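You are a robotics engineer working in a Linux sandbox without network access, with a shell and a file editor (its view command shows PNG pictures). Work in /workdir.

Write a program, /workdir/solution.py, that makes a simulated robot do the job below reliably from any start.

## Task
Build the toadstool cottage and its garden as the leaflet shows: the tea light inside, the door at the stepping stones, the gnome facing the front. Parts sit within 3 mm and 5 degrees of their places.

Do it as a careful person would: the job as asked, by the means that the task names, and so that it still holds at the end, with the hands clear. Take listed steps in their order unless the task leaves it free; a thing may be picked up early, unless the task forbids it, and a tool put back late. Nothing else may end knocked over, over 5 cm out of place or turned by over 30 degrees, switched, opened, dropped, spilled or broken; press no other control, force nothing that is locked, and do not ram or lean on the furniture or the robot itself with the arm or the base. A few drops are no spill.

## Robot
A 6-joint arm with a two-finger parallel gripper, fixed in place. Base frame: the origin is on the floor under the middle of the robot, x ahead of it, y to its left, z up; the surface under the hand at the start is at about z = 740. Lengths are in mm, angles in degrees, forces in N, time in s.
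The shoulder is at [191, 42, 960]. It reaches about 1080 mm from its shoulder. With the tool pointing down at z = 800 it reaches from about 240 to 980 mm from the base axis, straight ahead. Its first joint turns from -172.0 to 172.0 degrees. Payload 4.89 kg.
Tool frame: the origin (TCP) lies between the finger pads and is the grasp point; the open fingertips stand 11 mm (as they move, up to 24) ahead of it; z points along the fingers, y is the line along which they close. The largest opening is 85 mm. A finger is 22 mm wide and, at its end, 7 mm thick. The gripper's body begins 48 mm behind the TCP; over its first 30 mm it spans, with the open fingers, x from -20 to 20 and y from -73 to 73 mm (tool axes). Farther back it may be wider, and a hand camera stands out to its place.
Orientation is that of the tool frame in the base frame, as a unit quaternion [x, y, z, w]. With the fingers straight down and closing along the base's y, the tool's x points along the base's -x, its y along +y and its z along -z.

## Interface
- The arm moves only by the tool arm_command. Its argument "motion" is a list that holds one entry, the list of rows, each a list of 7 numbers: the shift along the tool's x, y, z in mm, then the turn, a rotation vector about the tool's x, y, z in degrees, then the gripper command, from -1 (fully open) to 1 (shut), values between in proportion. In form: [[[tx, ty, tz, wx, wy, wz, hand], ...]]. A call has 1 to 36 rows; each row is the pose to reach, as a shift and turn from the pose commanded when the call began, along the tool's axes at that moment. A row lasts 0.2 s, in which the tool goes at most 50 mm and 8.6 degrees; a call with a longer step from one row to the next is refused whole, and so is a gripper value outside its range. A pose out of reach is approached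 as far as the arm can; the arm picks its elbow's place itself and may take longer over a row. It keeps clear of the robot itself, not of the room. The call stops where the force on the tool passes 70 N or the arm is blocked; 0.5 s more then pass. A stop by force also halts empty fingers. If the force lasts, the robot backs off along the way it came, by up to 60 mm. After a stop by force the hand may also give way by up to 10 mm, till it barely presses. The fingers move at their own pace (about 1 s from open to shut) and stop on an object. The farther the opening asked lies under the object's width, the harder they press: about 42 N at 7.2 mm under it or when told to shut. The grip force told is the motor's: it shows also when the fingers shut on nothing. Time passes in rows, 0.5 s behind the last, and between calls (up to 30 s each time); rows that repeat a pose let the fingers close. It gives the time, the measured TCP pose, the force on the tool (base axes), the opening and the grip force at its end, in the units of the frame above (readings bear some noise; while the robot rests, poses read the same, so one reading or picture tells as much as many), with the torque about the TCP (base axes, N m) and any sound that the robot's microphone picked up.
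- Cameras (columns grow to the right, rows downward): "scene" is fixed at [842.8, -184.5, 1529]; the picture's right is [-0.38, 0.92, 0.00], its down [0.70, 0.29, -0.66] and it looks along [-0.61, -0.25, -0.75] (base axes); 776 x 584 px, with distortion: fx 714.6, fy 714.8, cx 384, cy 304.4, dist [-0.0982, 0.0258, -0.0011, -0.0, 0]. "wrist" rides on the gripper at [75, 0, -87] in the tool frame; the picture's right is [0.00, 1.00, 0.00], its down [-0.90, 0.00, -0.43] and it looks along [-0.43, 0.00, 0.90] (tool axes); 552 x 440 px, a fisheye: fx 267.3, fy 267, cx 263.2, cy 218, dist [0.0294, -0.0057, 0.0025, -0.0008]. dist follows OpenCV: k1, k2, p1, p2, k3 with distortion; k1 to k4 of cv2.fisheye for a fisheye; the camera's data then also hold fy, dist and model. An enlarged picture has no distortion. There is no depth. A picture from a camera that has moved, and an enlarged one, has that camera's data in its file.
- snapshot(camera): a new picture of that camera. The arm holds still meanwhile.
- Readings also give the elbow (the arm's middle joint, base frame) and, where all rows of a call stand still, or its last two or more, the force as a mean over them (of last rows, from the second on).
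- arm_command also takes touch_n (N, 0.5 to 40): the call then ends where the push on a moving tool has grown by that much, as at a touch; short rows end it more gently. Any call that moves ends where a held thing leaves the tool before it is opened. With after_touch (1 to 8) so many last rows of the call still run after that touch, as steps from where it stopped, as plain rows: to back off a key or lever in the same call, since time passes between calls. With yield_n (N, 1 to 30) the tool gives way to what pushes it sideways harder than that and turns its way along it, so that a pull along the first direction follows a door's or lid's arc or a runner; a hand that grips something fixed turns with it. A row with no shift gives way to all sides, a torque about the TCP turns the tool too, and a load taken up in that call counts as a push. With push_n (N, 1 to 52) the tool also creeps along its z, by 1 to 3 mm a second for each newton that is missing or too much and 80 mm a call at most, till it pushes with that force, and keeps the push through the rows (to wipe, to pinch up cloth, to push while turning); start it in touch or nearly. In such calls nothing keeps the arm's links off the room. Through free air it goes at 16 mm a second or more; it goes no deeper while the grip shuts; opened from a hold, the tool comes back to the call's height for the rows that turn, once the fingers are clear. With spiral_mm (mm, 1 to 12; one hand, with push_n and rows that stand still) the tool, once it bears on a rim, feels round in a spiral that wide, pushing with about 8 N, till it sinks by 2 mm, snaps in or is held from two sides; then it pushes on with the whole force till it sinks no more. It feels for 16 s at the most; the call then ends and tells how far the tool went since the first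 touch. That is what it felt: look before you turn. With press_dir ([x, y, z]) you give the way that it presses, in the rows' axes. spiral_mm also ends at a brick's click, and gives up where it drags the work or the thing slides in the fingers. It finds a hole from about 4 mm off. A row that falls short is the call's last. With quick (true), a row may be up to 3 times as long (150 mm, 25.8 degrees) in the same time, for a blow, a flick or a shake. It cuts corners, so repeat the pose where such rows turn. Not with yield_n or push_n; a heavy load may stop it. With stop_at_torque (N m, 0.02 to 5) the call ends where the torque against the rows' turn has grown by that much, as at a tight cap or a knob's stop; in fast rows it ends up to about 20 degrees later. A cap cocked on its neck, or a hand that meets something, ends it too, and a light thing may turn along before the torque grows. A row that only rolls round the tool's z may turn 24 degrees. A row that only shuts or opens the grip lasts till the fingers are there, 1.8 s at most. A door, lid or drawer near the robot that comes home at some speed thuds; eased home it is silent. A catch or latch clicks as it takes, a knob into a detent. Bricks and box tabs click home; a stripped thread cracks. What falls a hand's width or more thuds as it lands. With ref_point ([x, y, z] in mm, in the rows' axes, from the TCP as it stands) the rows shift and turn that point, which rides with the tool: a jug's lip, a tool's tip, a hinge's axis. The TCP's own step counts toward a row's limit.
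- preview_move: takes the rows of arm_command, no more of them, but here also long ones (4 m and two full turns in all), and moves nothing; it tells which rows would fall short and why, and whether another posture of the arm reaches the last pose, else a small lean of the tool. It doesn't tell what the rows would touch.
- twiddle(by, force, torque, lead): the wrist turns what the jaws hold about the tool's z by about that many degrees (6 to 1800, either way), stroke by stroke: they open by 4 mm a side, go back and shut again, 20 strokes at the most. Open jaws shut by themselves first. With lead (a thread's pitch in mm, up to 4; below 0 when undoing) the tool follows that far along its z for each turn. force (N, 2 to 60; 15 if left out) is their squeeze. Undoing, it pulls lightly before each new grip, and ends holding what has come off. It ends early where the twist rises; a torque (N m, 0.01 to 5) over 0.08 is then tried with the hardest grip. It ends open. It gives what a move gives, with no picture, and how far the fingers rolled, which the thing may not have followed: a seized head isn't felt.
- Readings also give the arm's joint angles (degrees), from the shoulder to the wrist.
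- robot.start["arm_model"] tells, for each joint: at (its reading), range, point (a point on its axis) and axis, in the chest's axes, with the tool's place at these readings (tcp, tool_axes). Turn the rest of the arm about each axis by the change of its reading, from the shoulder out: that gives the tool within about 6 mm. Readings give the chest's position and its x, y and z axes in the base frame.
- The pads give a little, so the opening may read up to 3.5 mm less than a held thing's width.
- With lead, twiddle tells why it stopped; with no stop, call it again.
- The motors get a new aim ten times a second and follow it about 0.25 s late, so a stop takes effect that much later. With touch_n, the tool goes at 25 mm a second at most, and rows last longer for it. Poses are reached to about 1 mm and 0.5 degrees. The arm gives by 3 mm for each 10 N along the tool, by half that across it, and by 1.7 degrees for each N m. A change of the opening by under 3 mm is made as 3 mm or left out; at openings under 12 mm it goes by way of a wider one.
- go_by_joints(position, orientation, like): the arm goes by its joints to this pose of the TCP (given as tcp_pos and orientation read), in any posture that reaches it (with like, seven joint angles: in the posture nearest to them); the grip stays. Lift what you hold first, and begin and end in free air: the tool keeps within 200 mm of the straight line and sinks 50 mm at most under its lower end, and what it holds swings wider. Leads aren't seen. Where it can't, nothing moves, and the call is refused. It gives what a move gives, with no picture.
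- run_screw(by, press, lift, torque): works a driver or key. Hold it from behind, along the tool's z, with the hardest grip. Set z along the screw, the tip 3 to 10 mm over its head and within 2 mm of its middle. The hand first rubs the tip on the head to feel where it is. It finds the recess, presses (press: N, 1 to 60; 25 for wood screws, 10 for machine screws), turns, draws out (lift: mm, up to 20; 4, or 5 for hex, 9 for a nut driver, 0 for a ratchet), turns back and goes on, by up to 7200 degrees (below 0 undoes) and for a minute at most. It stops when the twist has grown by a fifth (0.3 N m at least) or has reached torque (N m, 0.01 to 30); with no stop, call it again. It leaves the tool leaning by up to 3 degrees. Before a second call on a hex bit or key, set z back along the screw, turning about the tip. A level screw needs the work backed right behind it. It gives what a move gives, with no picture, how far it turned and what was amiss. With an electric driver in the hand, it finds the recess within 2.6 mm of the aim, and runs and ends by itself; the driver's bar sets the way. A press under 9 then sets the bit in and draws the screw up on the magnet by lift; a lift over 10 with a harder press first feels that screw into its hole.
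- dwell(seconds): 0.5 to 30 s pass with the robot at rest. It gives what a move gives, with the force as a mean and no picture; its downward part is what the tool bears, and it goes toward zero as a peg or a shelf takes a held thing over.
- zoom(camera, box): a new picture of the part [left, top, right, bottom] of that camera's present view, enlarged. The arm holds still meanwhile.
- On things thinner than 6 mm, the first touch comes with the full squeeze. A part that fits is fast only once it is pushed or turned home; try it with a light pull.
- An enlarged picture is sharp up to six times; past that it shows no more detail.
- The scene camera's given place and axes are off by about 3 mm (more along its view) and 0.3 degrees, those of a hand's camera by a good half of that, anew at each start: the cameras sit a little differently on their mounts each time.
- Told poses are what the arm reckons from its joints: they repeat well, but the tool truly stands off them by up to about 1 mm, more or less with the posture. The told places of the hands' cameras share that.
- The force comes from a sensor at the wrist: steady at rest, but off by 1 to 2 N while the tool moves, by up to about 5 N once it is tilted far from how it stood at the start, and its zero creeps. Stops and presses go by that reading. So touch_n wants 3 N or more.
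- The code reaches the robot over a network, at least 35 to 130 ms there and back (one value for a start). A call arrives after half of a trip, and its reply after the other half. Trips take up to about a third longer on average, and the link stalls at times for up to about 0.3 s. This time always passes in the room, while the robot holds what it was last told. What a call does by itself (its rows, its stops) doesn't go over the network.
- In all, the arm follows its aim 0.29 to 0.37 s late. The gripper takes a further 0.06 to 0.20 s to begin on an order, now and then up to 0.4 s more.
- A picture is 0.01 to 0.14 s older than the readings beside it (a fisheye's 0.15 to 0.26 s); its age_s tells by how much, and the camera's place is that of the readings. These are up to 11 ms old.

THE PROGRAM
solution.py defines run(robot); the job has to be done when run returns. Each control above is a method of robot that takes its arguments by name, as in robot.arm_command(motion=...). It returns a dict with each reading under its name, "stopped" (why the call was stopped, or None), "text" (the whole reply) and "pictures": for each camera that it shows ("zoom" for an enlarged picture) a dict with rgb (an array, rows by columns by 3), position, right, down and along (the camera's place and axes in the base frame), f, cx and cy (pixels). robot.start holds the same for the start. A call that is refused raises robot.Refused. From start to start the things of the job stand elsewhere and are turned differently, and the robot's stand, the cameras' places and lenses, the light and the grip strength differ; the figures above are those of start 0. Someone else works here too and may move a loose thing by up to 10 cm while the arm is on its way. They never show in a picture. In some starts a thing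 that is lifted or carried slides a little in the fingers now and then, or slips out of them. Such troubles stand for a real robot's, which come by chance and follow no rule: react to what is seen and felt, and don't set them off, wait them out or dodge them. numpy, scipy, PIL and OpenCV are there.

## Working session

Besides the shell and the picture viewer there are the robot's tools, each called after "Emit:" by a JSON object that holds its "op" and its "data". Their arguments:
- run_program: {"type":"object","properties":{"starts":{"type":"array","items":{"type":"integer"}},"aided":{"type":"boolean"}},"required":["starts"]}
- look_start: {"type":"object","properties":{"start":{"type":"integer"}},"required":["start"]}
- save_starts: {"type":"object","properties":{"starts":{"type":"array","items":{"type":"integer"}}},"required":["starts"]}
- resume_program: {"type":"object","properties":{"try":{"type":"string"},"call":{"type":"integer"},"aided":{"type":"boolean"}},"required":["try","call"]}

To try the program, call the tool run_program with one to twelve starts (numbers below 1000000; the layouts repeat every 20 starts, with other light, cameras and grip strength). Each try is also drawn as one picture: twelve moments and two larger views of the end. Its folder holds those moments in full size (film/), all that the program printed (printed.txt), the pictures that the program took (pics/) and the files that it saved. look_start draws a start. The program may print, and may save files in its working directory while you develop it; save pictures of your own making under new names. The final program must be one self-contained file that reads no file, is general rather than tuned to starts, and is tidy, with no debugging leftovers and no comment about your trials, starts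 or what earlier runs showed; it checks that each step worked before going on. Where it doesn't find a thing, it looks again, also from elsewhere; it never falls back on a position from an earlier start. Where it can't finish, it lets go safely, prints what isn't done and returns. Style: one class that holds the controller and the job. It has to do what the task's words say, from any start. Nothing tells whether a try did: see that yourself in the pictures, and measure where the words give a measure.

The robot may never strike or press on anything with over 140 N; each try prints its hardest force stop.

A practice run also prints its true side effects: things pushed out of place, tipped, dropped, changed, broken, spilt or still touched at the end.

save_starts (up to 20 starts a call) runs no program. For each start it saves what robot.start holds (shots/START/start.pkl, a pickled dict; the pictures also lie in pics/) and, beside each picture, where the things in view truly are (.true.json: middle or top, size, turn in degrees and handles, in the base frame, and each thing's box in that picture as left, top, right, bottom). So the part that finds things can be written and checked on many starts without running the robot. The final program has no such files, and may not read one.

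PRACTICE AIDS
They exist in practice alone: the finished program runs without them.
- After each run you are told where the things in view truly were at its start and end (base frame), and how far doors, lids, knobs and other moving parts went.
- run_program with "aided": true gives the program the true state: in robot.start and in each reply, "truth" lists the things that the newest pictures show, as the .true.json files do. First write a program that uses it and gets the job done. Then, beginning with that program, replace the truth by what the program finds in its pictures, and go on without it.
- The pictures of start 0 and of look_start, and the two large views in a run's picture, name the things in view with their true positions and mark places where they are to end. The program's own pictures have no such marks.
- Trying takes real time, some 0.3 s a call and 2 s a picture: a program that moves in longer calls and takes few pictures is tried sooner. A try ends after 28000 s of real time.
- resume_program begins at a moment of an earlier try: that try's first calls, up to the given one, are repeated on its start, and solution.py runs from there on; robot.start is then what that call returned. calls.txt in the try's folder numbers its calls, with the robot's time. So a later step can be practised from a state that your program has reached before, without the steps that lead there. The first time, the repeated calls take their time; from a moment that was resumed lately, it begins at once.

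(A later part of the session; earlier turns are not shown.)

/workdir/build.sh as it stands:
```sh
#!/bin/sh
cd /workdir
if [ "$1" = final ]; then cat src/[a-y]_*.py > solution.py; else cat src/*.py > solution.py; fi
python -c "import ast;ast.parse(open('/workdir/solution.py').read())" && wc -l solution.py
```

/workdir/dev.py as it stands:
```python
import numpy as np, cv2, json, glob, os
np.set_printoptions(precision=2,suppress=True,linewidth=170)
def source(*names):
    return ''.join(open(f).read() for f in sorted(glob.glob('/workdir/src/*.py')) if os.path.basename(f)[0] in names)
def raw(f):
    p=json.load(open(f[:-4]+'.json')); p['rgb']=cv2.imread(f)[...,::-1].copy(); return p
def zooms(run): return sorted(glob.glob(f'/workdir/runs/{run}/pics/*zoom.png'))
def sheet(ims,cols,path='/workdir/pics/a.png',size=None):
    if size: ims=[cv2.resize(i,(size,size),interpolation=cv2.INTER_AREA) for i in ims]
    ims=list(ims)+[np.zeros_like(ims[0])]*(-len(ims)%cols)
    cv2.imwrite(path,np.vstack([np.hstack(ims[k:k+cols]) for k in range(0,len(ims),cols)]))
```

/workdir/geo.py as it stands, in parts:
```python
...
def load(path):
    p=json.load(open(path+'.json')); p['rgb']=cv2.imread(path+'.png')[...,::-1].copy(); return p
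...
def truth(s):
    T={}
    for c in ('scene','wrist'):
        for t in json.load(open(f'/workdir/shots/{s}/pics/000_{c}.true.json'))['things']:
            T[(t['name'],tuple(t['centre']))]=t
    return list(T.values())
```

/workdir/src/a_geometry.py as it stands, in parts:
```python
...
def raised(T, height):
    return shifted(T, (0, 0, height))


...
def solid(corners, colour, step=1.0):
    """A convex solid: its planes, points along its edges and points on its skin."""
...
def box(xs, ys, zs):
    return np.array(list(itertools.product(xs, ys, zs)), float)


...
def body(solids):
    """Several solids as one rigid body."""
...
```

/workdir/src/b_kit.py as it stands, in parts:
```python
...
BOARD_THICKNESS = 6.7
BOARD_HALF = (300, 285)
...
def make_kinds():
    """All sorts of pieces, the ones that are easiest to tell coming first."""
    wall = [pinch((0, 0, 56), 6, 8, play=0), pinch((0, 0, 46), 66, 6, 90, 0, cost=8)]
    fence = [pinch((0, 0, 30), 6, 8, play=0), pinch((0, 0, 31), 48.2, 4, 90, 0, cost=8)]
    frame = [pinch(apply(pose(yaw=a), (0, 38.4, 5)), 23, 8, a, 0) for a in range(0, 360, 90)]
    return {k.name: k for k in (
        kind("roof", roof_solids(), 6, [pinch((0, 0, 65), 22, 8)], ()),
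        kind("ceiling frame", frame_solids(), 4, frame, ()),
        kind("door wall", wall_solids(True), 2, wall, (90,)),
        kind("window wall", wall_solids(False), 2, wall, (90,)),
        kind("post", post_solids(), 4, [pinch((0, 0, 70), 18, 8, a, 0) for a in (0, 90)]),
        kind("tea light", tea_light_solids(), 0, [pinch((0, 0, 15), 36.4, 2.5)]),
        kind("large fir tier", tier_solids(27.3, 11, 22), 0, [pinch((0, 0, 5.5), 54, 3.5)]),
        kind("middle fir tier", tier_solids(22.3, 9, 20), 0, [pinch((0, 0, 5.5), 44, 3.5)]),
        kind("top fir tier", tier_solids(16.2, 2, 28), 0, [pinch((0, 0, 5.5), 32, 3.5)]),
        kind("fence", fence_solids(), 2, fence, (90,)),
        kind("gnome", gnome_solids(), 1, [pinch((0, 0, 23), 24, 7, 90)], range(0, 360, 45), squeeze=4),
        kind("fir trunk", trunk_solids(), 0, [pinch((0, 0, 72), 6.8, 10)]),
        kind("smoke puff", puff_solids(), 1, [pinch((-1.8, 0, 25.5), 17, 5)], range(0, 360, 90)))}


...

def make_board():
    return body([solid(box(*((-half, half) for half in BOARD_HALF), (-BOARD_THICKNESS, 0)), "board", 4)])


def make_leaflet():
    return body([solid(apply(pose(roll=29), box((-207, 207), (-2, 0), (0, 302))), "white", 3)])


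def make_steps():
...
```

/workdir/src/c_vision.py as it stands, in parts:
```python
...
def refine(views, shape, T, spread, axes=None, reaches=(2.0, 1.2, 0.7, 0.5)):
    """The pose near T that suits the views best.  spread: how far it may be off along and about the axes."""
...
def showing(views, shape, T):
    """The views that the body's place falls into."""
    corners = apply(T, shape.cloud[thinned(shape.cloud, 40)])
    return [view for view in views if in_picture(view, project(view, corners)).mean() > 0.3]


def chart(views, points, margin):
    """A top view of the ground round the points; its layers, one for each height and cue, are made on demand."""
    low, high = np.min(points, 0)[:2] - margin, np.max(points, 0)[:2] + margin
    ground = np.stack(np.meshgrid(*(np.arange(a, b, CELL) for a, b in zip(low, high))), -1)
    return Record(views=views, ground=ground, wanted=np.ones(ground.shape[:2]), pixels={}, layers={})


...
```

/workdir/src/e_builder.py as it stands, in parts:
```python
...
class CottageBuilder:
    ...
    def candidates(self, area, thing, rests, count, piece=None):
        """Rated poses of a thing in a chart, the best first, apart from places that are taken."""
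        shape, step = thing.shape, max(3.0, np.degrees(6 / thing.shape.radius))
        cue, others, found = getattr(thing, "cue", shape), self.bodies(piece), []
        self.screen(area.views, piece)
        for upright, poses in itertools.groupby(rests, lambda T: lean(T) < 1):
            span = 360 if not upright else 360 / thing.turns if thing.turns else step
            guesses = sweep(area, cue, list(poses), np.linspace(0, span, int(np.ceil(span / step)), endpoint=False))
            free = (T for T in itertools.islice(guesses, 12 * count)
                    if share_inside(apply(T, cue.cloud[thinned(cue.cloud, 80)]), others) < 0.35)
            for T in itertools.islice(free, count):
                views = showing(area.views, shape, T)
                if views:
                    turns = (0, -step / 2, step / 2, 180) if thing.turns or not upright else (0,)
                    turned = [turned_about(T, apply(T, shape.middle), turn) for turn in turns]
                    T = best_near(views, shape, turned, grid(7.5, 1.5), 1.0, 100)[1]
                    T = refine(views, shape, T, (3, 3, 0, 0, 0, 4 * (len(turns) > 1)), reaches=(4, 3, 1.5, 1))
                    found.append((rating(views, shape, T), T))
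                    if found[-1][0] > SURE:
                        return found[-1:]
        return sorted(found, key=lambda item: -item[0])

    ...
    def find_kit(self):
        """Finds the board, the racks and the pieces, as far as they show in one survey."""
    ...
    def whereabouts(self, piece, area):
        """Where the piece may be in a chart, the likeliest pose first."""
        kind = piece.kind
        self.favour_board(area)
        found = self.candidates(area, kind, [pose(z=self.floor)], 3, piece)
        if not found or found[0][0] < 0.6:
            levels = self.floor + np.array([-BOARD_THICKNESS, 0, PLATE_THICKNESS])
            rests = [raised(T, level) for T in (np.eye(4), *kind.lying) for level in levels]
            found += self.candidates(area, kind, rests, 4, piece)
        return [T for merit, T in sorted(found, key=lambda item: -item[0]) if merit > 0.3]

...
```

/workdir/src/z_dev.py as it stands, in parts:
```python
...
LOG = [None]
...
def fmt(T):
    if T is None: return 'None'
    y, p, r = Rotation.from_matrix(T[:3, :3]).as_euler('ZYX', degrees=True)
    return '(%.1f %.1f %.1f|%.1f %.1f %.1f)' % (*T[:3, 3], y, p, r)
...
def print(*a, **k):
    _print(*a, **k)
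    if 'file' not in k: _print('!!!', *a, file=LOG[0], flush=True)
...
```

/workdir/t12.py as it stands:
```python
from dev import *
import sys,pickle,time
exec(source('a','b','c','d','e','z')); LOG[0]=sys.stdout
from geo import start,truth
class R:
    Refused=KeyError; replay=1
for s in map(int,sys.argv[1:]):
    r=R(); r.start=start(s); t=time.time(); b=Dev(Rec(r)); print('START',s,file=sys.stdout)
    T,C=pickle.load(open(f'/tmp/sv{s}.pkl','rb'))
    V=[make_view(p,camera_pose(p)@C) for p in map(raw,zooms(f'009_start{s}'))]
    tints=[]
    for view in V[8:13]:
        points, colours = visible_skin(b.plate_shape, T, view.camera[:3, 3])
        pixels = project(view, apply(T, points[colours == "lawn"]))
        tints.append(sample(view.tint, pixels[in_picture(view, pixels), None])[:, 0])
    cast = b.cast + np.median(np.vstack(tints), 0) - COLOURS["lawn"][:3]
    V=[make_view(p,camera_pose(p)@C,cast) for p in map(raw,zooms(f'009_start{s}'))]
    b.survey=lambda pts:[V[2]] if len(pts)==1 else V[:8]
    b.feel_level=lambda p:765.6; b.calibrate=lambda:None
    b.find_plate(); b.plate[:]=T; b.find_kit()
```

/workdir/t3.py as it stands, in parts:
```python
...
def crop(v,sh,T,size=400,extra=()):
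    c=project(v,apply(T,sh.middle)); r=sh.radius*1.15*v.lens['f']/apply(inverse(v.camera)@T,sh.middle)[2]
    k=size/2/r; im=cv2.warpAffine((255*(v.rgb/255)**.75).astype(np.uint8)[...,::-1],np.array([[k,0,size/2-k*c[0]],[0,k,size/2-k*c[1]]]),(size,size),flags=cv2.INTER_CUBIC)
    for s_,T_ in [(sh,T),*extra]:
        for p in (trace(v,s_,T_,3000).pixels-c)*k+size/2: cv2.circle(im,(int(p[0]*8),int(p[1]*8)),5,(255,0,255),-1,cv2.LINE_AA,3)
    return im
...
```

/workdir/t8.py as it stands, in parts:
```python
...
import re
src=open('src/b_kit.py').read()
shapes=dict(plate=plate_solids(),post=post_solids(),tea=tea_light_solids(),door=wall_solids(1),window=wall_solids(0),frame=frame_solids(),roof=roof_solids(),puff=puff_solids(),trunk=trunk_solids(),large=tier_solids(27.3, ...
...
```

```bash
cd /workdir && python - <<'E'
p='src/b_kit.py'; s=open(p).read()
a=s.index('def make_board'); b=s.index('def make_leaflet')
s=s[:a]+'''def make_board():
    """The board under the kit; only the skin along its rim tells where it lies."""
    sheet = solid(box(*((-half, half) for half in BOARD_HALF), (-BOARD_THICKNESS, 0)), "board", 4)
    sheet.skin = sheet.skin[(np.abs(sheet.skin[:, :2]) - BOARD_HALF).max(1) > -12]
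    return body([sheet])


'''+s[b:]
open(p,'w').write(s)
E
cat > t13.py <<'E'
import sys; sys.argv=['','19']
exec(open('t12.py').read().replace('b.find_kit()','').replace('LOG[0]=sys.stdout','LOG[0]=open("/dev/null","w")'))
import t3
print([(t['name'],t['centre'],t['size'],t['tilt'],t['yaw']) for t in truth(19) if 'puff' in t['name']],file=sys.stdout)
k=b.kinds['smoke puff']; area=chart(V[:8],[(575,-552,0)],40)
LOG[0]=sys.stdout
print([fmt(T) for T in k.lying],file=sys.stdout)
rests=[raised(T,z) for T in k.lying for z in (739.9,746.6)]
f=b.candidates(area,k,rests,4)
ims=[t3.crop(v,k.shape,f[0][1]) for v in showing(V[:8],k.shape,f[0][1])]
sheet(ims,len(ims))
E
python t13.py
```

```text
START 19
[('grey smoke puff', [593.0, -552.0, 748.0], [17.0, 17.0, 41.0], 90, 94.0)]
['(-23.2 -0.0 2.5|0.0 78.0 0.0)', '(-23.0 0.0 2.6|90.0 0.0 76.0)', '(-22.5 0.0 2.6|180.0 -72.0 0.0)', '(-23.0 -0.0 2.6|-90.0 -0.0 -76.0)']
   0     0   cand smoke puff 1.2s 0.54(574.9 -551.8 749.2|-172.5 -72.0 0.0) 0.42(572.8 -597.8 749.1|78.6 78.0 -0.0)
```

View /workdir/pics/a.png

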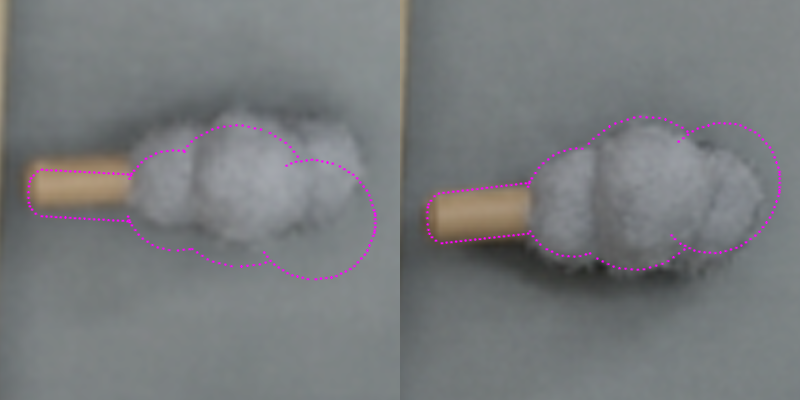

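```bash
cd /workdir && python - <<'E'
p='src/e_builder.py'; s=open(p).read()
s=s.replace('''                    T = refine(views, shape, T, (3, 3, 0, 0, 0, 4 * (len(turns) > 1)), reaches=(4, 3, 1.5, 1))
''','''                    loose, tipped = piece is not None, not upright
                    spread = (3, 3, 4 * loose, 8 * tipped, 8 * tipped, 4 * (len(turns) > 1))
                    T = refine(views, shape, T, spread, reaches=(4, 3, 1.5, 1))
''')
s=s.replace("found += self.candidates(area, kind, rests, 4, piece)","found += self.candidates(area, kind, rests, 10, piece)")
open(p,'w').write(s)
E
python t13.py; ./build.sh
```

```text
START 19
[('grey smoke puff', [593.0, -552.0, 748.0], [17.0, 17.0, 41.0], 90, 94.0)]
['(-23.2 -0.0 2.5|0.0 78.0 0.0)', '(-23.0 0.0 2.6|90.0 0.0 76.0)', '(-22.5 0.0 2.6|180.0 -72.0 0.0)', '(-23.0 -0.0 2.6|-90.0 -0.0 -76.0)']
   0     0   cand smoke puff 1.2s 0.53(575.6 -552.1 745.8|178.7 -61.6 9.9) 0.45(612.6 -559.5 746.8|99.1 84.0 -90.6)
1485 solution.py
```

Emit:
{"op": "run_program", "data": {"starts": [0], "aided": true}}

```text
start 0: the program ran to its end; ended at 764 s after 678 calls; force stops 0; side effects: none; picture: runs/012_start0/film.png
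truly, at the start (base frame, mm): grooved corner post middle [539.0, -424.0, 794.0], turned -180.0 degrees; grooved corner post middle [489.0, -424.0, 794.0], turned -180.0 degrees; grooved corner post middle [439.0, -424.0, 794.0], turned -180.0 degrees; grooved corner post middle [389.0, -425.0, 794.0], turned -180.0 degrees; battery tea light middle [331.0, -431.0, 764.0], turned 171.0 degrees; cream window wall middle [495.0, -550.0, 782.0], turned -180.0 degrees; cream window wall middle [495.0, -588.0, 782.0], turned -180.0 degrees; cream window wall middle [495.0, -626.0, 782.0], turned -180.0 degrees; brown door wall middle [495.0, -512.0, 782.0], turned -180.0 degrees; square ceiling frame middle [44.0, -391.0, 761.0], turned -180.0 degrees; red toadstool roof middle [52.0, -566.0, 784.0], turned -180.0 degrees; grey smoke puff middle [500.0, -391.0, 767.0], turned -116.0 degrees; fir trunk middle [539.0, -346.0, 791.0], turned -180.0 degrees; large fir tier middle [239.0, -413.0, 758.0], turned -180.0 degrees; middle fir tier middle [157.0, -413.0, 757.0], turned -180.0 degrees; top fir tier middle [157.0, -324.0, 761.0], turned 8.0 degrees
truly, at the end (base frame, mm): grooved corner post middle [287.0, -527.0, 797.0], turned -180.0 degrees; grooved corner post middle [363.0, -527.0, 797.0], turned 180.0 degrees; grooved corner post middle [287.0, -603.0, 797.0], turned -180.0 degrees; grooved corner post middle [362.0, -603.0, 797.0], turned 180.0 degrees; battery tea light middle [325.0, -565.0, 776.0], turned 136.0 degrees; cream window wall middle [495.0, -550.0, 782.0], turned -180.0 degrees; cream window wall middle [495.0, -588.0, 782.0], turned -180.0 degrees; cream window wall middle [495.0, -626.0, 782.0], turned -180.0 degrees; brown door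 wall middle [495.0, -512.0, 782.0], turned -180.0 degrees; square ceiling frame middle [44.0, -391.0, 761.0], turned -180.0 degrees; red toadstool roof middle [52.0, -566.0, 784.0], turned -180.0 degrees; grey smoke puff middle [500.0, -391.0, 767.0], turned -116.0 degrees; fir trunk middle [539.0, -346.0, 791.0], turned -180.0 degrees; large fir tier middle [239.0, -413.0, 758.0], turned -180.0 degrees; middle fir tier middle [157.0, -413.0, 757.0], turned -180.0 degrees; top fir tier middle [157.0, -324.0, 761.0], turned 8.0 degrees
Trying again: the fingers did not close on the tea light.
Trying again: the fingers did not close on the tea light.
Trying again: the tea light slipped out of the fingers.
Trying again: the fingers did not close on the tea light.
Trying again: the fingers did not close on the tea light.
Trying again: the fingers did not close on the tea light.
Stopped: the tea light could not be put in place
Not done: tea light, window wall, window wall, window wall, door wall, ceiling frame, roof, smoke puff, fir trunk, large fir tier, middle fir tier, top fir tier, fence, fence, gnome
```

```bash
cd /workdir && cut -c1-210 runs/012_start0/log.txt | sed -n '1,95p'
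```

```text
   6     6   cand 131 0.9s 0.82(322.1 -562.3 765.7|0.4 0.0 0.0)
   6     6   square 1 (-45.8 68.9 0.0|0.1 0.0 0.0)
  10    16    follow {'touch_n': 3} to (241.9 -562.9 777.8|-84.7 0.1 0.1) at [241.8, -563.1, 790.0] [0.6, -1.1, 0.6] 0.0 stopped in row 13: the force on the tool changed by as much 
  37    36 plate (322.9 -563.1 765.9|0.2 0.0 0.0) mount (0.3 0.4 -0.4|0.2 -0.0 -0.2) [-0.03 -0.01  4.3 ]
  87    65   cand 150 5.2s 0.67(415.0 -344.8 746.9|0.2 0.0 0.0) 0.47(391.1 -344.9 746.9|0.2 0.0 0.0)
  87    65   cand 105 2.2s 0.72(465.3 -422.6 746.9|-179.7 0.0 0.0)
  87    65   cand 93 2.2s 0.77(495.6 -567.3 746.9|0.2 0.0 0.0)
  87    65   cand 71 1.7s 0.87(45.2 -389.0 746.9|0.3 0.0 0.0)
  87    65   square 1 (-52.1 -15.1 0.0|0.0 0.0 0.0)
  87    65   cand roof 2.0s 0.83(52.8 -564.1 746.8|0.2 0.0 0.0)
  87    65   cand tea light 0.4s 0.84(331.8 -429.1 746.9|0.0 0.0 0.0)
  87    65   cand large fir tier 0.4s 0.85(240.4 -411.4 746.9|0.0 0.0 0.0)
  87    65   cand middle fir tier 0.2s 0.84(158.3 -412.0 747.1|0.0 0.0 0.0)
  87    65   cand top fir tier 0.1s 0.81(157.8 -322.6 747.5|0.0 0.0 0.0)
  87    65   cand gnome 1.3s 0.71(433.9 -377.4 746.7|-152.0 0.0 0.0)
  87    65   cand smoke puff 0.8s 0.68(501.4 -389.5 746.6|39.2 0.0 0.0)
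  87    65 unseen []
  87    65 STEP post cpu 25
  93    89   fit post 1 (390.6 -423.3 749.9|-179.6 0.0 0.0) 0.73 moved [ 0.35 -0.32  0.  ] TRUE d=[-1.6 -1.7  0.6] yaw 0.0 tilt 0
  95    89   plan 0.5s cost 0.2 grip (0.0 0.0 85.9|90.0 0.0 0.0) 32 to (361.1 -601.0 753.9|-179.8 0.0 0.0) hand (361.1 -601.0 839.8|-89.8 0.0 0.0)
 100    94   fit post 2 (390.5 -423.0 749.9|-179.3 0.0 0.0) 0.74 moved [-0.17  0.32  0.  ] TRUE d=[-1.5 -2.   0.6] yaw 0.0 tilt 0
 103   100    follow {'touch_n': 5} to (390.2 -423.4 836.8|-89.4 0.2 0.0) at [390.1, -423.2, 836.6] [0.3, -1.4, -0.1] 32.5 
 110   108   held 18.0 18.0 (0.2 0.7 -86.2|-90.0 0.5 0.0) TRUE d=[-0.8 -2.   1.6] yaw 0.0 tilt 1
 117   115   held 18.0 18.0 (0.2 0.7 -86.2|-90.0 0.5 0.0) TRUE d=[-1.1 -1.3  1.4] yaw 0.0 tilt 1
 118   117    follow {'touch_n': 4} to (361.1 -600.7 858.1|-89.8 0.2 -0.5) at [361.1, -601.0, 858.3] [0.3, -0.2, 0.1] 18.0 
 121   122    follow {'touch_n': 4} to (361.3 -600.8 837.1|-89.8 0.2 -0.5) at [361.0, -600.5, 849.4] [-0.2, -0.5, -0.9] 18.0 stopped in row 10: the force on the tool changed by as much 
 122   125    follow {'touch_n': 8} to (361.0 -600.5 837.1|-89.8 0.2 -0.5) at [360.9, -600.7, 839.1] [-0.4, 0.9, 4.6] 18.0 
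 136   137   fit post 2 (361.0 -600.6 753.9|179.8 0.0 0.0) 0.74 moved [-0.07  0.35  0.  ] TRUE d=[-1.  -1.4 -0.4] yaw 0.0 tilt 0
 136   137 STEP post cpu 28
 142   142   fit post 1 (440.5 -422.8 749.9|-179.7 0.0 0.0) 0.76 moved [ 0.19 -0.12  0.  ] TRUE d=[-1.5 -1.2  0.6] yaw 0.0 tilt 0
 144   142   plan 0.6s cost 0.2 grip (0.0 0.0 85.9|90.0 0.0 0.0) 32 to (285.1 -601.2 753.9|-179.8 0.0 0.0) hand (285.1 -601.2 839.8|-89.8 0.0 0.0)
 149   146   fit post 2 (440.4 -422.9 749.9|-179.6 0.0 0.0) 0.75 moved [-0.07 -0.06  0.  ] TRUE d=[-1.4 -1.1  0.6] yaw 0.0 tilt 0
 152   153    follow {'touch_n': 5} to (440.5 -423.0 836.8|-89.7 -0.1 0.4) at [440.7, -423.3, 837.3] [0.5, -0.1, 0.2] 32.5 
 155   156   held 18.0 18.0 (0.1 0.2 -85.6|-89.9 0.2 0.2) TRUE d=[-0.2 -1.1  1.6] yaw 0.0 tilt 1
 162   163   held 18.0 18.0 (0.1 0.2 -85.6|-89.9 0.2 0.2) TRUE d=[-0.1 -2.3  1. ] yaw 0.0 tilt 1
 163   165    follow {'touch_n': 4} to (285.0 -600.9 857.5|-90.2 0.2 -0.1) at [285.2, -601.2, 857.4] [0.0, -0.2, 0.4] 18.0 
 165   170    follow {'touch_n': 4} to (285.2 -601.5 836.5|-89.7 0.2 -0.1) at [284.9, -601.2, 838.7] [0.3, -0.2, 0.7] 18.0 stopped in row 17: the force on the tool changed by as much 
 179   183   fit post 2 (285.1 -601.3 753.9|-179.6 0.0 0.0) 0.71 moved [ 0.07 -0.12  0.  ] TRUE d=[-1.1 -1.7 -0.4] yaw 0.0 tilt 0
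 179   183 STEP post cpu 31
 185   188   fit post 1 (490.4 -422.7 749.9|-179.8 0.0 0.0) 0.76 moved [ 0.1  -0.31  0.  ] TRUE d=[-1.4 -1.3  0.6] yaw 0.0 tilt 0
 187   188   plan 0.7s cost 0.2 grip (0.0 0.0 85.9|90.0 0.0 0.0) 32 to (360.8 -525.0 753.9|-179.8 0.0 0.0) hand (360.8 -525.0 839.8|-89.8 0.0 0.0)
 192   192   fit post 2 (490.3 -422.8 749.9|-179.4 0.0 0.0) 0.75 moved [-0.07 -0.08  0.  ] TRUE d=[-1.3 -1.2  0.6] yaw 0.0 tilt 0
 195   199    follow {'touch_n': 5} to (490.8 -423.3 836.8|-89.1 -0.1 0.1) at [491.0, -423.1, 835.8] [-0.3, -0.9, 0.5] 32.5 
 202   207   held 18.0 18.0 (0.3 -0.0 -85.7|-89.8 -0.0 0.3) TRUE d=[-0.2 -0.8  1.6] yaw 0.0 tilt 1
 209   214   held 18.0 18.0 (0.3 -0.0 -85.7|-89.8 -0.0 0.3) TRUE d=[-0.3 -1.3  0.6] yaw 0.0 tilt 1
 210   216    follow {'touch_n': 4} to (360.4 -525.8 857.6|-90.1 0.2 -0.1) at [360.4, -525.6, 857.4] [0.0, -0.4, 0.0] 18.0 
 216   226    follow {'touch_n': 4} to (361.0 -525.6 836.6|-90.1 0.2 -0.1) at [360.5, -525.2, 838.5] [-0.2, -0.7, 0.9] 18.0 stopped in row 17: the force on the tool changed by as much 
 230   238   fit post 2 (361.6 -524.7 753.9|-179.9 0.0 0.0) 0.75 moved [0.77 0.25 0.  ] TRUE d=[-0.6 -1.3 -0.4] yaw 0.0 tilt 0
 230   238 STEP post cpu 34
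 236   244   fit post 1 (540.2 -422.6 749.9|-179.7 0.0 0.0) 0.76 moved [-0.12 -0.4   0.  ] TRUE d=[-1.2 -1.4  0.6] yaw 0.0 tilt 0
 238   244   plan 1.0s cost 0.3 grip (0.0 0.0 85.9|90.0 0.0 0.0) 32 to (284.8 -525.2 753.9|-179.8 0.0 0.0) hand (284.8 -525.2 839.8|-89.8 0.0 0.0)
 243   249   fit post 2 (540.3 -422.4 749.9|-179.6 0.0 0.0) 0.76 moved [0.09 0.15 0.  ] TRUE d=[-1.3 -1.6  0.6] yaw 0.0 tilt 0
 246   255    follow {'touch_n': 5} to (540.4 -422.4 836.8|-89.8 0.2 -0.2) at [540.7, -423.1, 837.4] [0.2, -0.8, 0.4] 31.5 
 250   260   held 18.0 18.0 (-0.1 -0.6 -85.4|-90.2 -0.4 -0.2) TRUE d=[-0.1 -1.6  1.7] yaw 0.0 tilt 0
 257   267   held 18.0 18.0 (-0.1 -0.6 -85.4|-90.2 -0.4 -0.2) TRUE d=[-0.1 -1.7  1.4] yaw 0.0 tilt 0
 258   269    follow {'touch_n': 4} to (284.1 -525.1 857.3|-89.8 -0.2 0.4) at [284.3, -524.9, 857.0] [-0.2, -0.5, -0.2] 18.0 
 264   279    follow {'touch_n': 4} to (284.6 -524.7 836.3|-89.8 -0.2 0.4) at [284.6, -524.8, 838.2] [-0.2, -0.8, 0.4] 18.0 stopped in row 17: the force on the tool changed by as much 
 278   291   fit post 2 (285.7 -525.4 753.9|-179.4 0.0 0.0) 0.78 moved [ 0.91 -0.14  0.  ] TRUE d=[-0.7 -1.6 -0.4] yaw 0.0 tilt 0
 278   291 STEP tea light cpu 36
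 284   295   fit tea light 1 (332.0 -429.3 746.9|0.0 0.0 0.0) 0.88 moved [ 0.22 -0.18  0.  ] TRUE d=[-1.  -1.7  0.3] yaw -9.0 tilt 0
 286   295   plan 64.1s cost 1.9 grip (0.0 0.0 38.1|-75.0 0.0 0.0) 50.4 to (322.9 -563.1 753.9|-14.8 0.0 0.0) hand (322.9 -563.1 792.0|-89.8 0.0 0.0)
 291   329   fit tea light 2 (332.0 -429.3 746.9|0.0 0.0 0.0) 0.89 moved [ 0.05 -0.    0.  ] TRUE d=[-1.  -1.7  0.3] yaw -9.0 tilt 0
 294   335    follow {'touch_n': 5} to (331.6 -429.2 786.0|-74.9 0.3 -0.2) at [331.9, -428.9, 785.4] [-0.2, -0.9, -0.1] 50.5 
!!! Trying again: the fingers did not close on the tea light.
 308   351   fit tea light 1 (333.0 -429.5 746.9|0.0 0.0 0.0) 0.87 moved [ 0.97 -0.27  0.  ] TRUE d=[-1.  -1.5  0.3] yaw -11.0 tilt 0
 310   351   plan 70.2s cost 1.9 grip (0.0 0.0 38.1|-75.0 0.0 0.0) 50.4 to (322.9 -563.1 753.9|-14.8 0.0 0.0) hand (322.9 -563.1 792.0|-89.8 0.0 0.0)
 315   384   fit tea light 2 (333.3 -429.6 746.9|-0.0 0.0 0.0) 0.88 moved [ 0.27 -0.01  0.  ] TRUE d=[-1.3 -1.4  0.3] yaw -11.0 tilt 0
 318   390    follow {'touch_n': 5} to (333.8 -429.3 786.0|-74.9 0.0 0.0) at [333.7, -429.1, 785.8] [-0.3, -0.8, 0.2] 50.0 
!!! Trying again: the fingers did not close on the tea light.
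 332   405   fit tea light 1 (334.9 -429.2 746.9|-0.0 0.0 0.0) 0.88 moved [1.59 0.34 0.  ] TRUE d=[-0.9 -1.8  0.3] yaw -11.0 tilt 0
 334   405   plan 64.9s cost 2.0 grip (0.0 0.0 38.1|-60.0 0.0 0.0) 50.4 to (322.9 -563.1 753.9|-29.8 0.0 0.0) hand (322.9 -563.1 792.0|-89.8 0.0 0.0)
 339   438   fit tea light 2 (335.0 -429.2 746.9|-0.0 0.0 0.0) 0.87 moved [ 0.09 -0.02  0.  ] TRUE d=[-1.  -1.8  0.3] yaw -11.0 tilt 0
 342   444    follow {'touch_n': 5} to (334.9 -429.7 786.0|-60.1 0.0 0.0) at [335.0, -430.0, 786.1] [0.3, -0.4, 0.0] 50.5 
 349   452   held 34.8 34.8 (-0.5 -0.0 -37.5|59.6 0.0 0.0) TRUE d=[ 0.1 -0.7 -0.1] yaw -11.0 tilt 0
 356   459   held 34.8 34.8 (-0.5 -0.0 -37.5|59.6 0.0 0.0) TRUE d=[-0.7 -1.1  0. ] yaw -41.0 tilt 0
 357   461    follow {'touch_n': 4} to (322.7 -563.3 809.4|-89.5 -0.1 0.1) at [322.5, -563.2, 808.6] [0.1, -0.1, 0.2] 34.8 
 359   465    follow {'touch_n': 4} to (323.0 -563.6 788.4|-89.2 0.3 0.0) at [322.5, -563.8, 797.0] [0.1, -1.0, 0.9] 34.8 stopped in row 12: the force on the tool changed by as much 
 360   466    follow {'touch_n': 8} to (322.5 -563.8 788.4|-89.2 0.2 0.0) at [322.6, -563.9, 796.9] [0.1, -1.1, 1.4] 34.8 stopped in row 4: the force on the tool changed by as much a
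 361   468    follow {'touch_n': 14} to (322.6 -563.9 788.4|-89.2 0.2 0.0) at [322.6, -564.1, 796.9] [0.2, -1.1, 1.9] 34.8 stopped in row 6: the force on the tool changed by as much a
 368   477    follow {'touch_n': 4} to (323.3 -564.1 788.4|-89.2 0.3 0.0) at [323.5, -564.3, 803.1] [-0.4, -0.9, 0.4] 34.8 stopped in row 8: the force on the tool changed by as much a
 375   485    follow {'touch_n': 4} to (323.4 -562.2 788.4|-89.7 -0.2 0.2) at [323.4, -563.0, 802.9] [0.4, -0.7, 0.1] 34.8 stopped in row 6: the force on the tool changed by as much a
 381   494    follow {'touch_n': 4} to (322.4 -563.0 788.4|-89.2 -0.4 -0.2) at [322.6, -563.3, 797.1] [0.1, -0.1, 0.8] 34.8 stopped in row 12: the force on the tool changed by as much 
 382   495    follow {'touch_n': 8} to (322.6 -563.3 788.4|-89.2 -0.4 -0.2) at [322.6, -563.3, 797.1] [0.1, 0.0, 1.1] 34.8 stopped in row 4: the force on the tool changed by as much a
 383   497    follow {'touch_n': 14} to (322.6 -563.3 788.4|-89.2 -0.4 -0.2) at [322.6, -563.5, 797.1] [0.1, -0.2, 1.5] 34.8 stopped in row 6: the force on the tool changed by as much a
 389   505    follow {'touch_n': 4} to (322.3 -563.5 788.4|-89.7 0.3 0.0) at [322.4, -563.5, 797.1] [0.0, -0.5, 0.9] 34.8 stopped in row 11: the force on the tool changed by as much 
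 390   506    follow {'touch_n': 8} to (322.4 -563.5 788.4|-89.7 0.2 0.0) at [322.4, -563.5, 797.1] [0.0, -0.9, 1.2] 34.8 stopped in row 4: the force on the tool changed by as much a
 391   508    follow {'touch_n': 14} to (322.4 -563.5 788.4|-89.7 0.2 0.0) at [322.5, -563.7, 797.1] [0.1, -0.4, 0.9] 34.8 stopped in row 6: the force on the tool changed by as much a
 398   516    follow {'touch_n': 4} to (322.2 -564.1 788.4|-89.2 0.3 0.0) at [322.5, -564.8, 803.4] [0.0, -0.2, 0.5] 34.8 stopped in row 7: the force on the tool changed by as much a
 402   523    follow {'touch_n': 4} to (323.5 -564.4 788.4|-89.2 -0.2 0.2) at [323.3, -563.9, 797.3] [-0.1, -0.1, 1.1] 34.8 stopped in row 12: the force on the tool changed by as much 
 403   524    follow {'touch_n': 8} to (323.3 -563.9 788.4|-89.2 -0.2 0.1) at [323.3, -564.0, 797.3] [-0.3, -0.7, 1.7] 34.8 stopped in row 4: the force on the tool changed by as much a
 404   526    follow {'touch_n': 14} to (323.3 -564.0 788.4|-89.2 -0.2 0.1) at [323.3, -564.1, 797.3] [-0.4, -0.4, 1.9] 34.8 stopped in row 6: the force on the tool changed by as much a
 407   530    follow {'touch_n': 4} to (324.3 -563.5 788.4|-89.7 -0.4 -0.2) at [323.9, -563.7, 803.4] [-0.5, -0.8, 0.1] 34.8 stopped in row 8: the force on the tool changed by as much a
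 414   538    follow {'touch_n': 4} to (321.1 -564.4 788.4|-89.2 0.3 0.0) at [321.3, -564.3, 803.8] [0.4, -0.2, 0.2] 34.8 stopped in row 4: the force on the tool changed by as much a
 420   545    follow {'touch_n': 4} to (323.9 -562.2 788.4|-89.5 0.1 0.1) at [323.9, -562.0, 804.3] [0.3, -0.6, 0.6] 34.8 stopped in row 4: the force on the tool changed by as much a
 427   553    follow {'touch_n': 4} to (322.8 -564.8 788.4|-89.5 0.1 0.1) at [323.1, -565.5, 804.3] [-0.4, -0.1, 0.5] 34.8 stopped in row 5: the force on the tool changed by as much a
```

```bash
cd /workdir && cut -c1-170 runs/012_start0/log.txt | sed -n '96,200p' | grep -v "touch_n" ; ls runs/012_start0/pics | grep png | tr '\n' ' '; python - <<'E'
import pickle
f=open('/workdir/runs/012_start0/calls.pkl','rb'); C=[]
try:
    while 1: C.append(pickle.load(f))
except EOFError: pass
for i in list(range(294,302))+list(range(344,351)):
    n,k,r=C[i]; print(i,n,len(k.get('motion',[[]])[0]),k.get('motion',[[[0]]])[0][-1][-1],r.get('time_s'),r.get('tcp_pos'),r.get('width'),r.get('gripper_force'),r.get('ft_force'))
print(C[298][2]['text'][:700])
E
```

```text
!!! Trying again: the tea light slipped out of the fingers.
 451   568   cand tea light 0.4s 0.75(203.7 -691.4 748.4|0.0 0.0 0.0)
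 457   573   fit tea light 1 (200.7 -698.4 748.4|0.0 0.0 0.0) 0.00 moved [-3. -7.  0.] TRUE d=[122.3 133.4  10.9] yaw -45.0 tilt 0
 507   602   cand tea light 1.0s 0.64(79.8 -691.6 748.8|0.0 0.0 0.0) 0.28(-47.6 -305.1 746.4|0.0 0.0 0.0)
 513   609   fit tea light 1 (78.1 -691.0 748.9|-0.1 -3.2 3.8) 0.29 moved [-1.73  0.63  0.17] TRUE d=[245.8 127.1  10.4] yaw -45.0 tilt 0
 561   639   cand tea light 0.9s 0.73(193.1 -691.6 747.9|0.0 0.0 0.0)
 567   645   fit tea light 1 (190.1 -699.6 747.9|0.0 0.0 0.0) 0.00 moved [-3. -8.  0.] TRUE d=[132.9 134.6  11.4] yaw -45.0 tilt 0
 617   675   cand tea light 1.1s 0.29(-48.0 -302.3 746.5|0.0 0.0 0.0) 0.18(586.0 -349.6 747.9|0.0 0.0 0.0)
 617   675   cand tea light 1.0s 0.85(323.4 -563.5 759.1|0.0 0.0 0.0)
 623   682   fit tea light 1 (323.9 -563.8 759.1|-0.0 0.0 0.0) 0.90 moved [ 0.44 -0.34  0.  ] TRUE d=[-0.9 -1.2  0.2] yaw -45.0 tilt 0
 625   682   plan 10.3s cost 1.9 grip (0.0 0.0 38.1|-90.0 0.0 0.0) 50.4 to (322.9 -563.1 753.9|0.2 0.0 0.0) hand (322.9 -563.1 792.0|-89.8 0.0 0.0)
 630   693   fit tea light 2 (323.9 -563.7 759.1|-0.0 0.0 0.0) 0.90 moved [0.06 0.05 0.  ] TRUE d=[-0.9 -1.3  0.2] yaw -45.0 tilt 0
!!! Trying again: the fingers did not close on the tea light.
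 643   710   fit tea light 1 (325.1 -563.3 759.1|-0.0 0.0 0.0) 0.90 moved [1.19 0.46 0.  ] TRUE d=[-1.1 -1.7  0.2] yaw -44.0 tilt 0
 645   710   plan 11.3s cost 1.9 grip (0.0 0.0 38.1|-90.0 0.0 0.0) 50.4 to (322.9 -563.1 753.9|0.2 0.0 0.0) hand (322.9 -563.1 792.0|-89.8 0.0 0.0)
 650   722   fit tea light 2 (325.3 -563.1 759.1|-0.0 0.0 0.0) 0.90 moved [0.15 0.15 0.  ] TRUE d=[-1.3 -1.9  0.2] yaw -44.0 tilt 0
!!! Trying again: the fingers did not close on the tea light.
 663   738   fit tea light 1 (325.5 -563.3 759.1|-0.0 0.0 0.0) 0.90 moved [ 0.28 -0.14  0.  ] TRUE d=[-1.5 -1.7  0.2] yaw -44.0 tilt 0
 665   738   plan 10.6s cost 1.9 grip (0.0 0.0 38.1|-90.0 0.0 0.0) 50.4 to (322.9 -563.1 753.9|0.2 0.0 0.0) hand (322.9 -563.1 792.0|-89.8 0.0 0.0)
 670   750   fit tea light 2 (325.6 -563.3 759.1|-0.0 0.0 0.0) 0.90 moved [ 0.03 -0.05  0.  ] TRUE d=[-1.6 -1.7  0.2] yaw -44.0 tilt 0
!!! Trying again: the fingers did not close on the tea light.
!!! Stopped: the tea light could not be put in place
!!! Not done: tea light, window wall, window wall, window wall, door wall, ceiling frame, roof, smoke puff, fir trunk, large fir tier, middle fir tier, top fir tier, fenc
000_scene.png 000_wrist.png 007_zoom.png 020_zoom.png 026_zoom.png 032_zoom.png 037_zoom.png 043_zoom.png 050_zoom.png 055_zoom.png 061_zoom.png 066_zoom.png 080_zoom.png 087_zoom.png 092_zoom.png 098_zoom.png 105_zoom.png 113_zoom.png 125_zoom.png 133_zoom.png 149_zoom.png 155_zoom.png 162_zoom.png 169_zoom.png 176_zoom.png 184_zoom.png 197_zoom.png 203_zoom.png 210_zoom.png 217_zoom.png 229_zoom.png 236_zoom.png 253_zoom.png 259_zoom.png 266_zoom.png 273_zoom.png 281_zoom.png 288_zoom.png 305_zoom.png 311_zoom.png 317_zoom.png 325_zoom.png 343_zoom.png 351_zoom.png 369_zoom.png 377_zoom.png 387_zoom.png 395_zoom.png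 478_zoom.png 483_zoom.png 489_zoom.png 494_zoom.png 500_zoom.png 506_zoom.png 511_zoom.png 516_zoom.png 521_zoom.png 534_zoom.png 541_zoom.png 546_zoom.png 551_zoom.png 557_zoom.png 563_zoom.png 568_zoom.png 573_zoom.png 578_zoom.png 590_zoom.png 596_zoom.png 601_zoom.png 606_zoom.png 612_zoom.png 618_zoom.png 623_zoom.png 628_zoom.png 633_zoom.png 647_zoom.png 653_zoom.png 658_zoom.png 663_zoom.png 669_zoom.png 676_zoom.png 690_zoom.png 697_zoom.png 711_zoom.png 718_zoom.png Traceback (most recent call last):
  File "<stdin>", line 2, in <module>
FileNotFoundError: [Errno 2] No such file or directory: '/workdir/runs/012_start0/calls.pkl'
```

```bash
cd /workdir && ls -la runs/012_start0; sed -n '1,3p;305,322p' runs/012_start0/calls.txt | cut -c1-260; python - <<'E'
from dev import *
import cv2
ims=[cv2.imread(f'runs/012_start0/pics/{n:03d}_zoom.png') for n in (98,105,113,125,133,149,317,325,377,387,395,478)]
sheet(ims,6,size=276)
E
```

```text
total 1692
drwxr-xr-x  4 agent agent    4096 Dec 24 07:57 .
drwxr-xr-x 24 agent agent    4096 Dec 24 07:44 ..
-rw-r--r--  1 agent agent   15662 Jan  1  1970 calls.txt
drwxr-xr-x  2 agent agent    4096 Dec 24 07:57 film
-rw-r--r--  1 agent agent 1604133 Jan  1  1970 film.png
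-rw-r--r--  1 agent agent   14696 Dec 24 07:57 log.txt
drwxr-xr-x  2 agent agent    4096 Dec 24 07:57 pics
-rw-r--r--  1 agent agent     577 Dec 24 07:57 printed.txt
-rw-r--r--  1 agent agent   71701 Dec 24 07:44 solution.py
1 1.5 s preview_move
2 1.6 s preview_move
3 4.6 s arm_command
305 348.6 s arm_command
306 349.8 s arm_command
307 350.7 s arm_command
308 350.8 s zoom
309 380.9 s preview_move
310 381.0 s preview_move
311 381.0 s preview_move
312 382.2 s arm_command
313 383.2 s arm_command
314 384.1 s arm_command
315 384.2 s zoom
316 386.5 s arm_command
317 387.4 s arm_command
318 390.0 s arm_command
319 391.0 s arm_command
320 392.1 s arm_command
321 393.3 s arm_command
322 394.4 s arm_command
```

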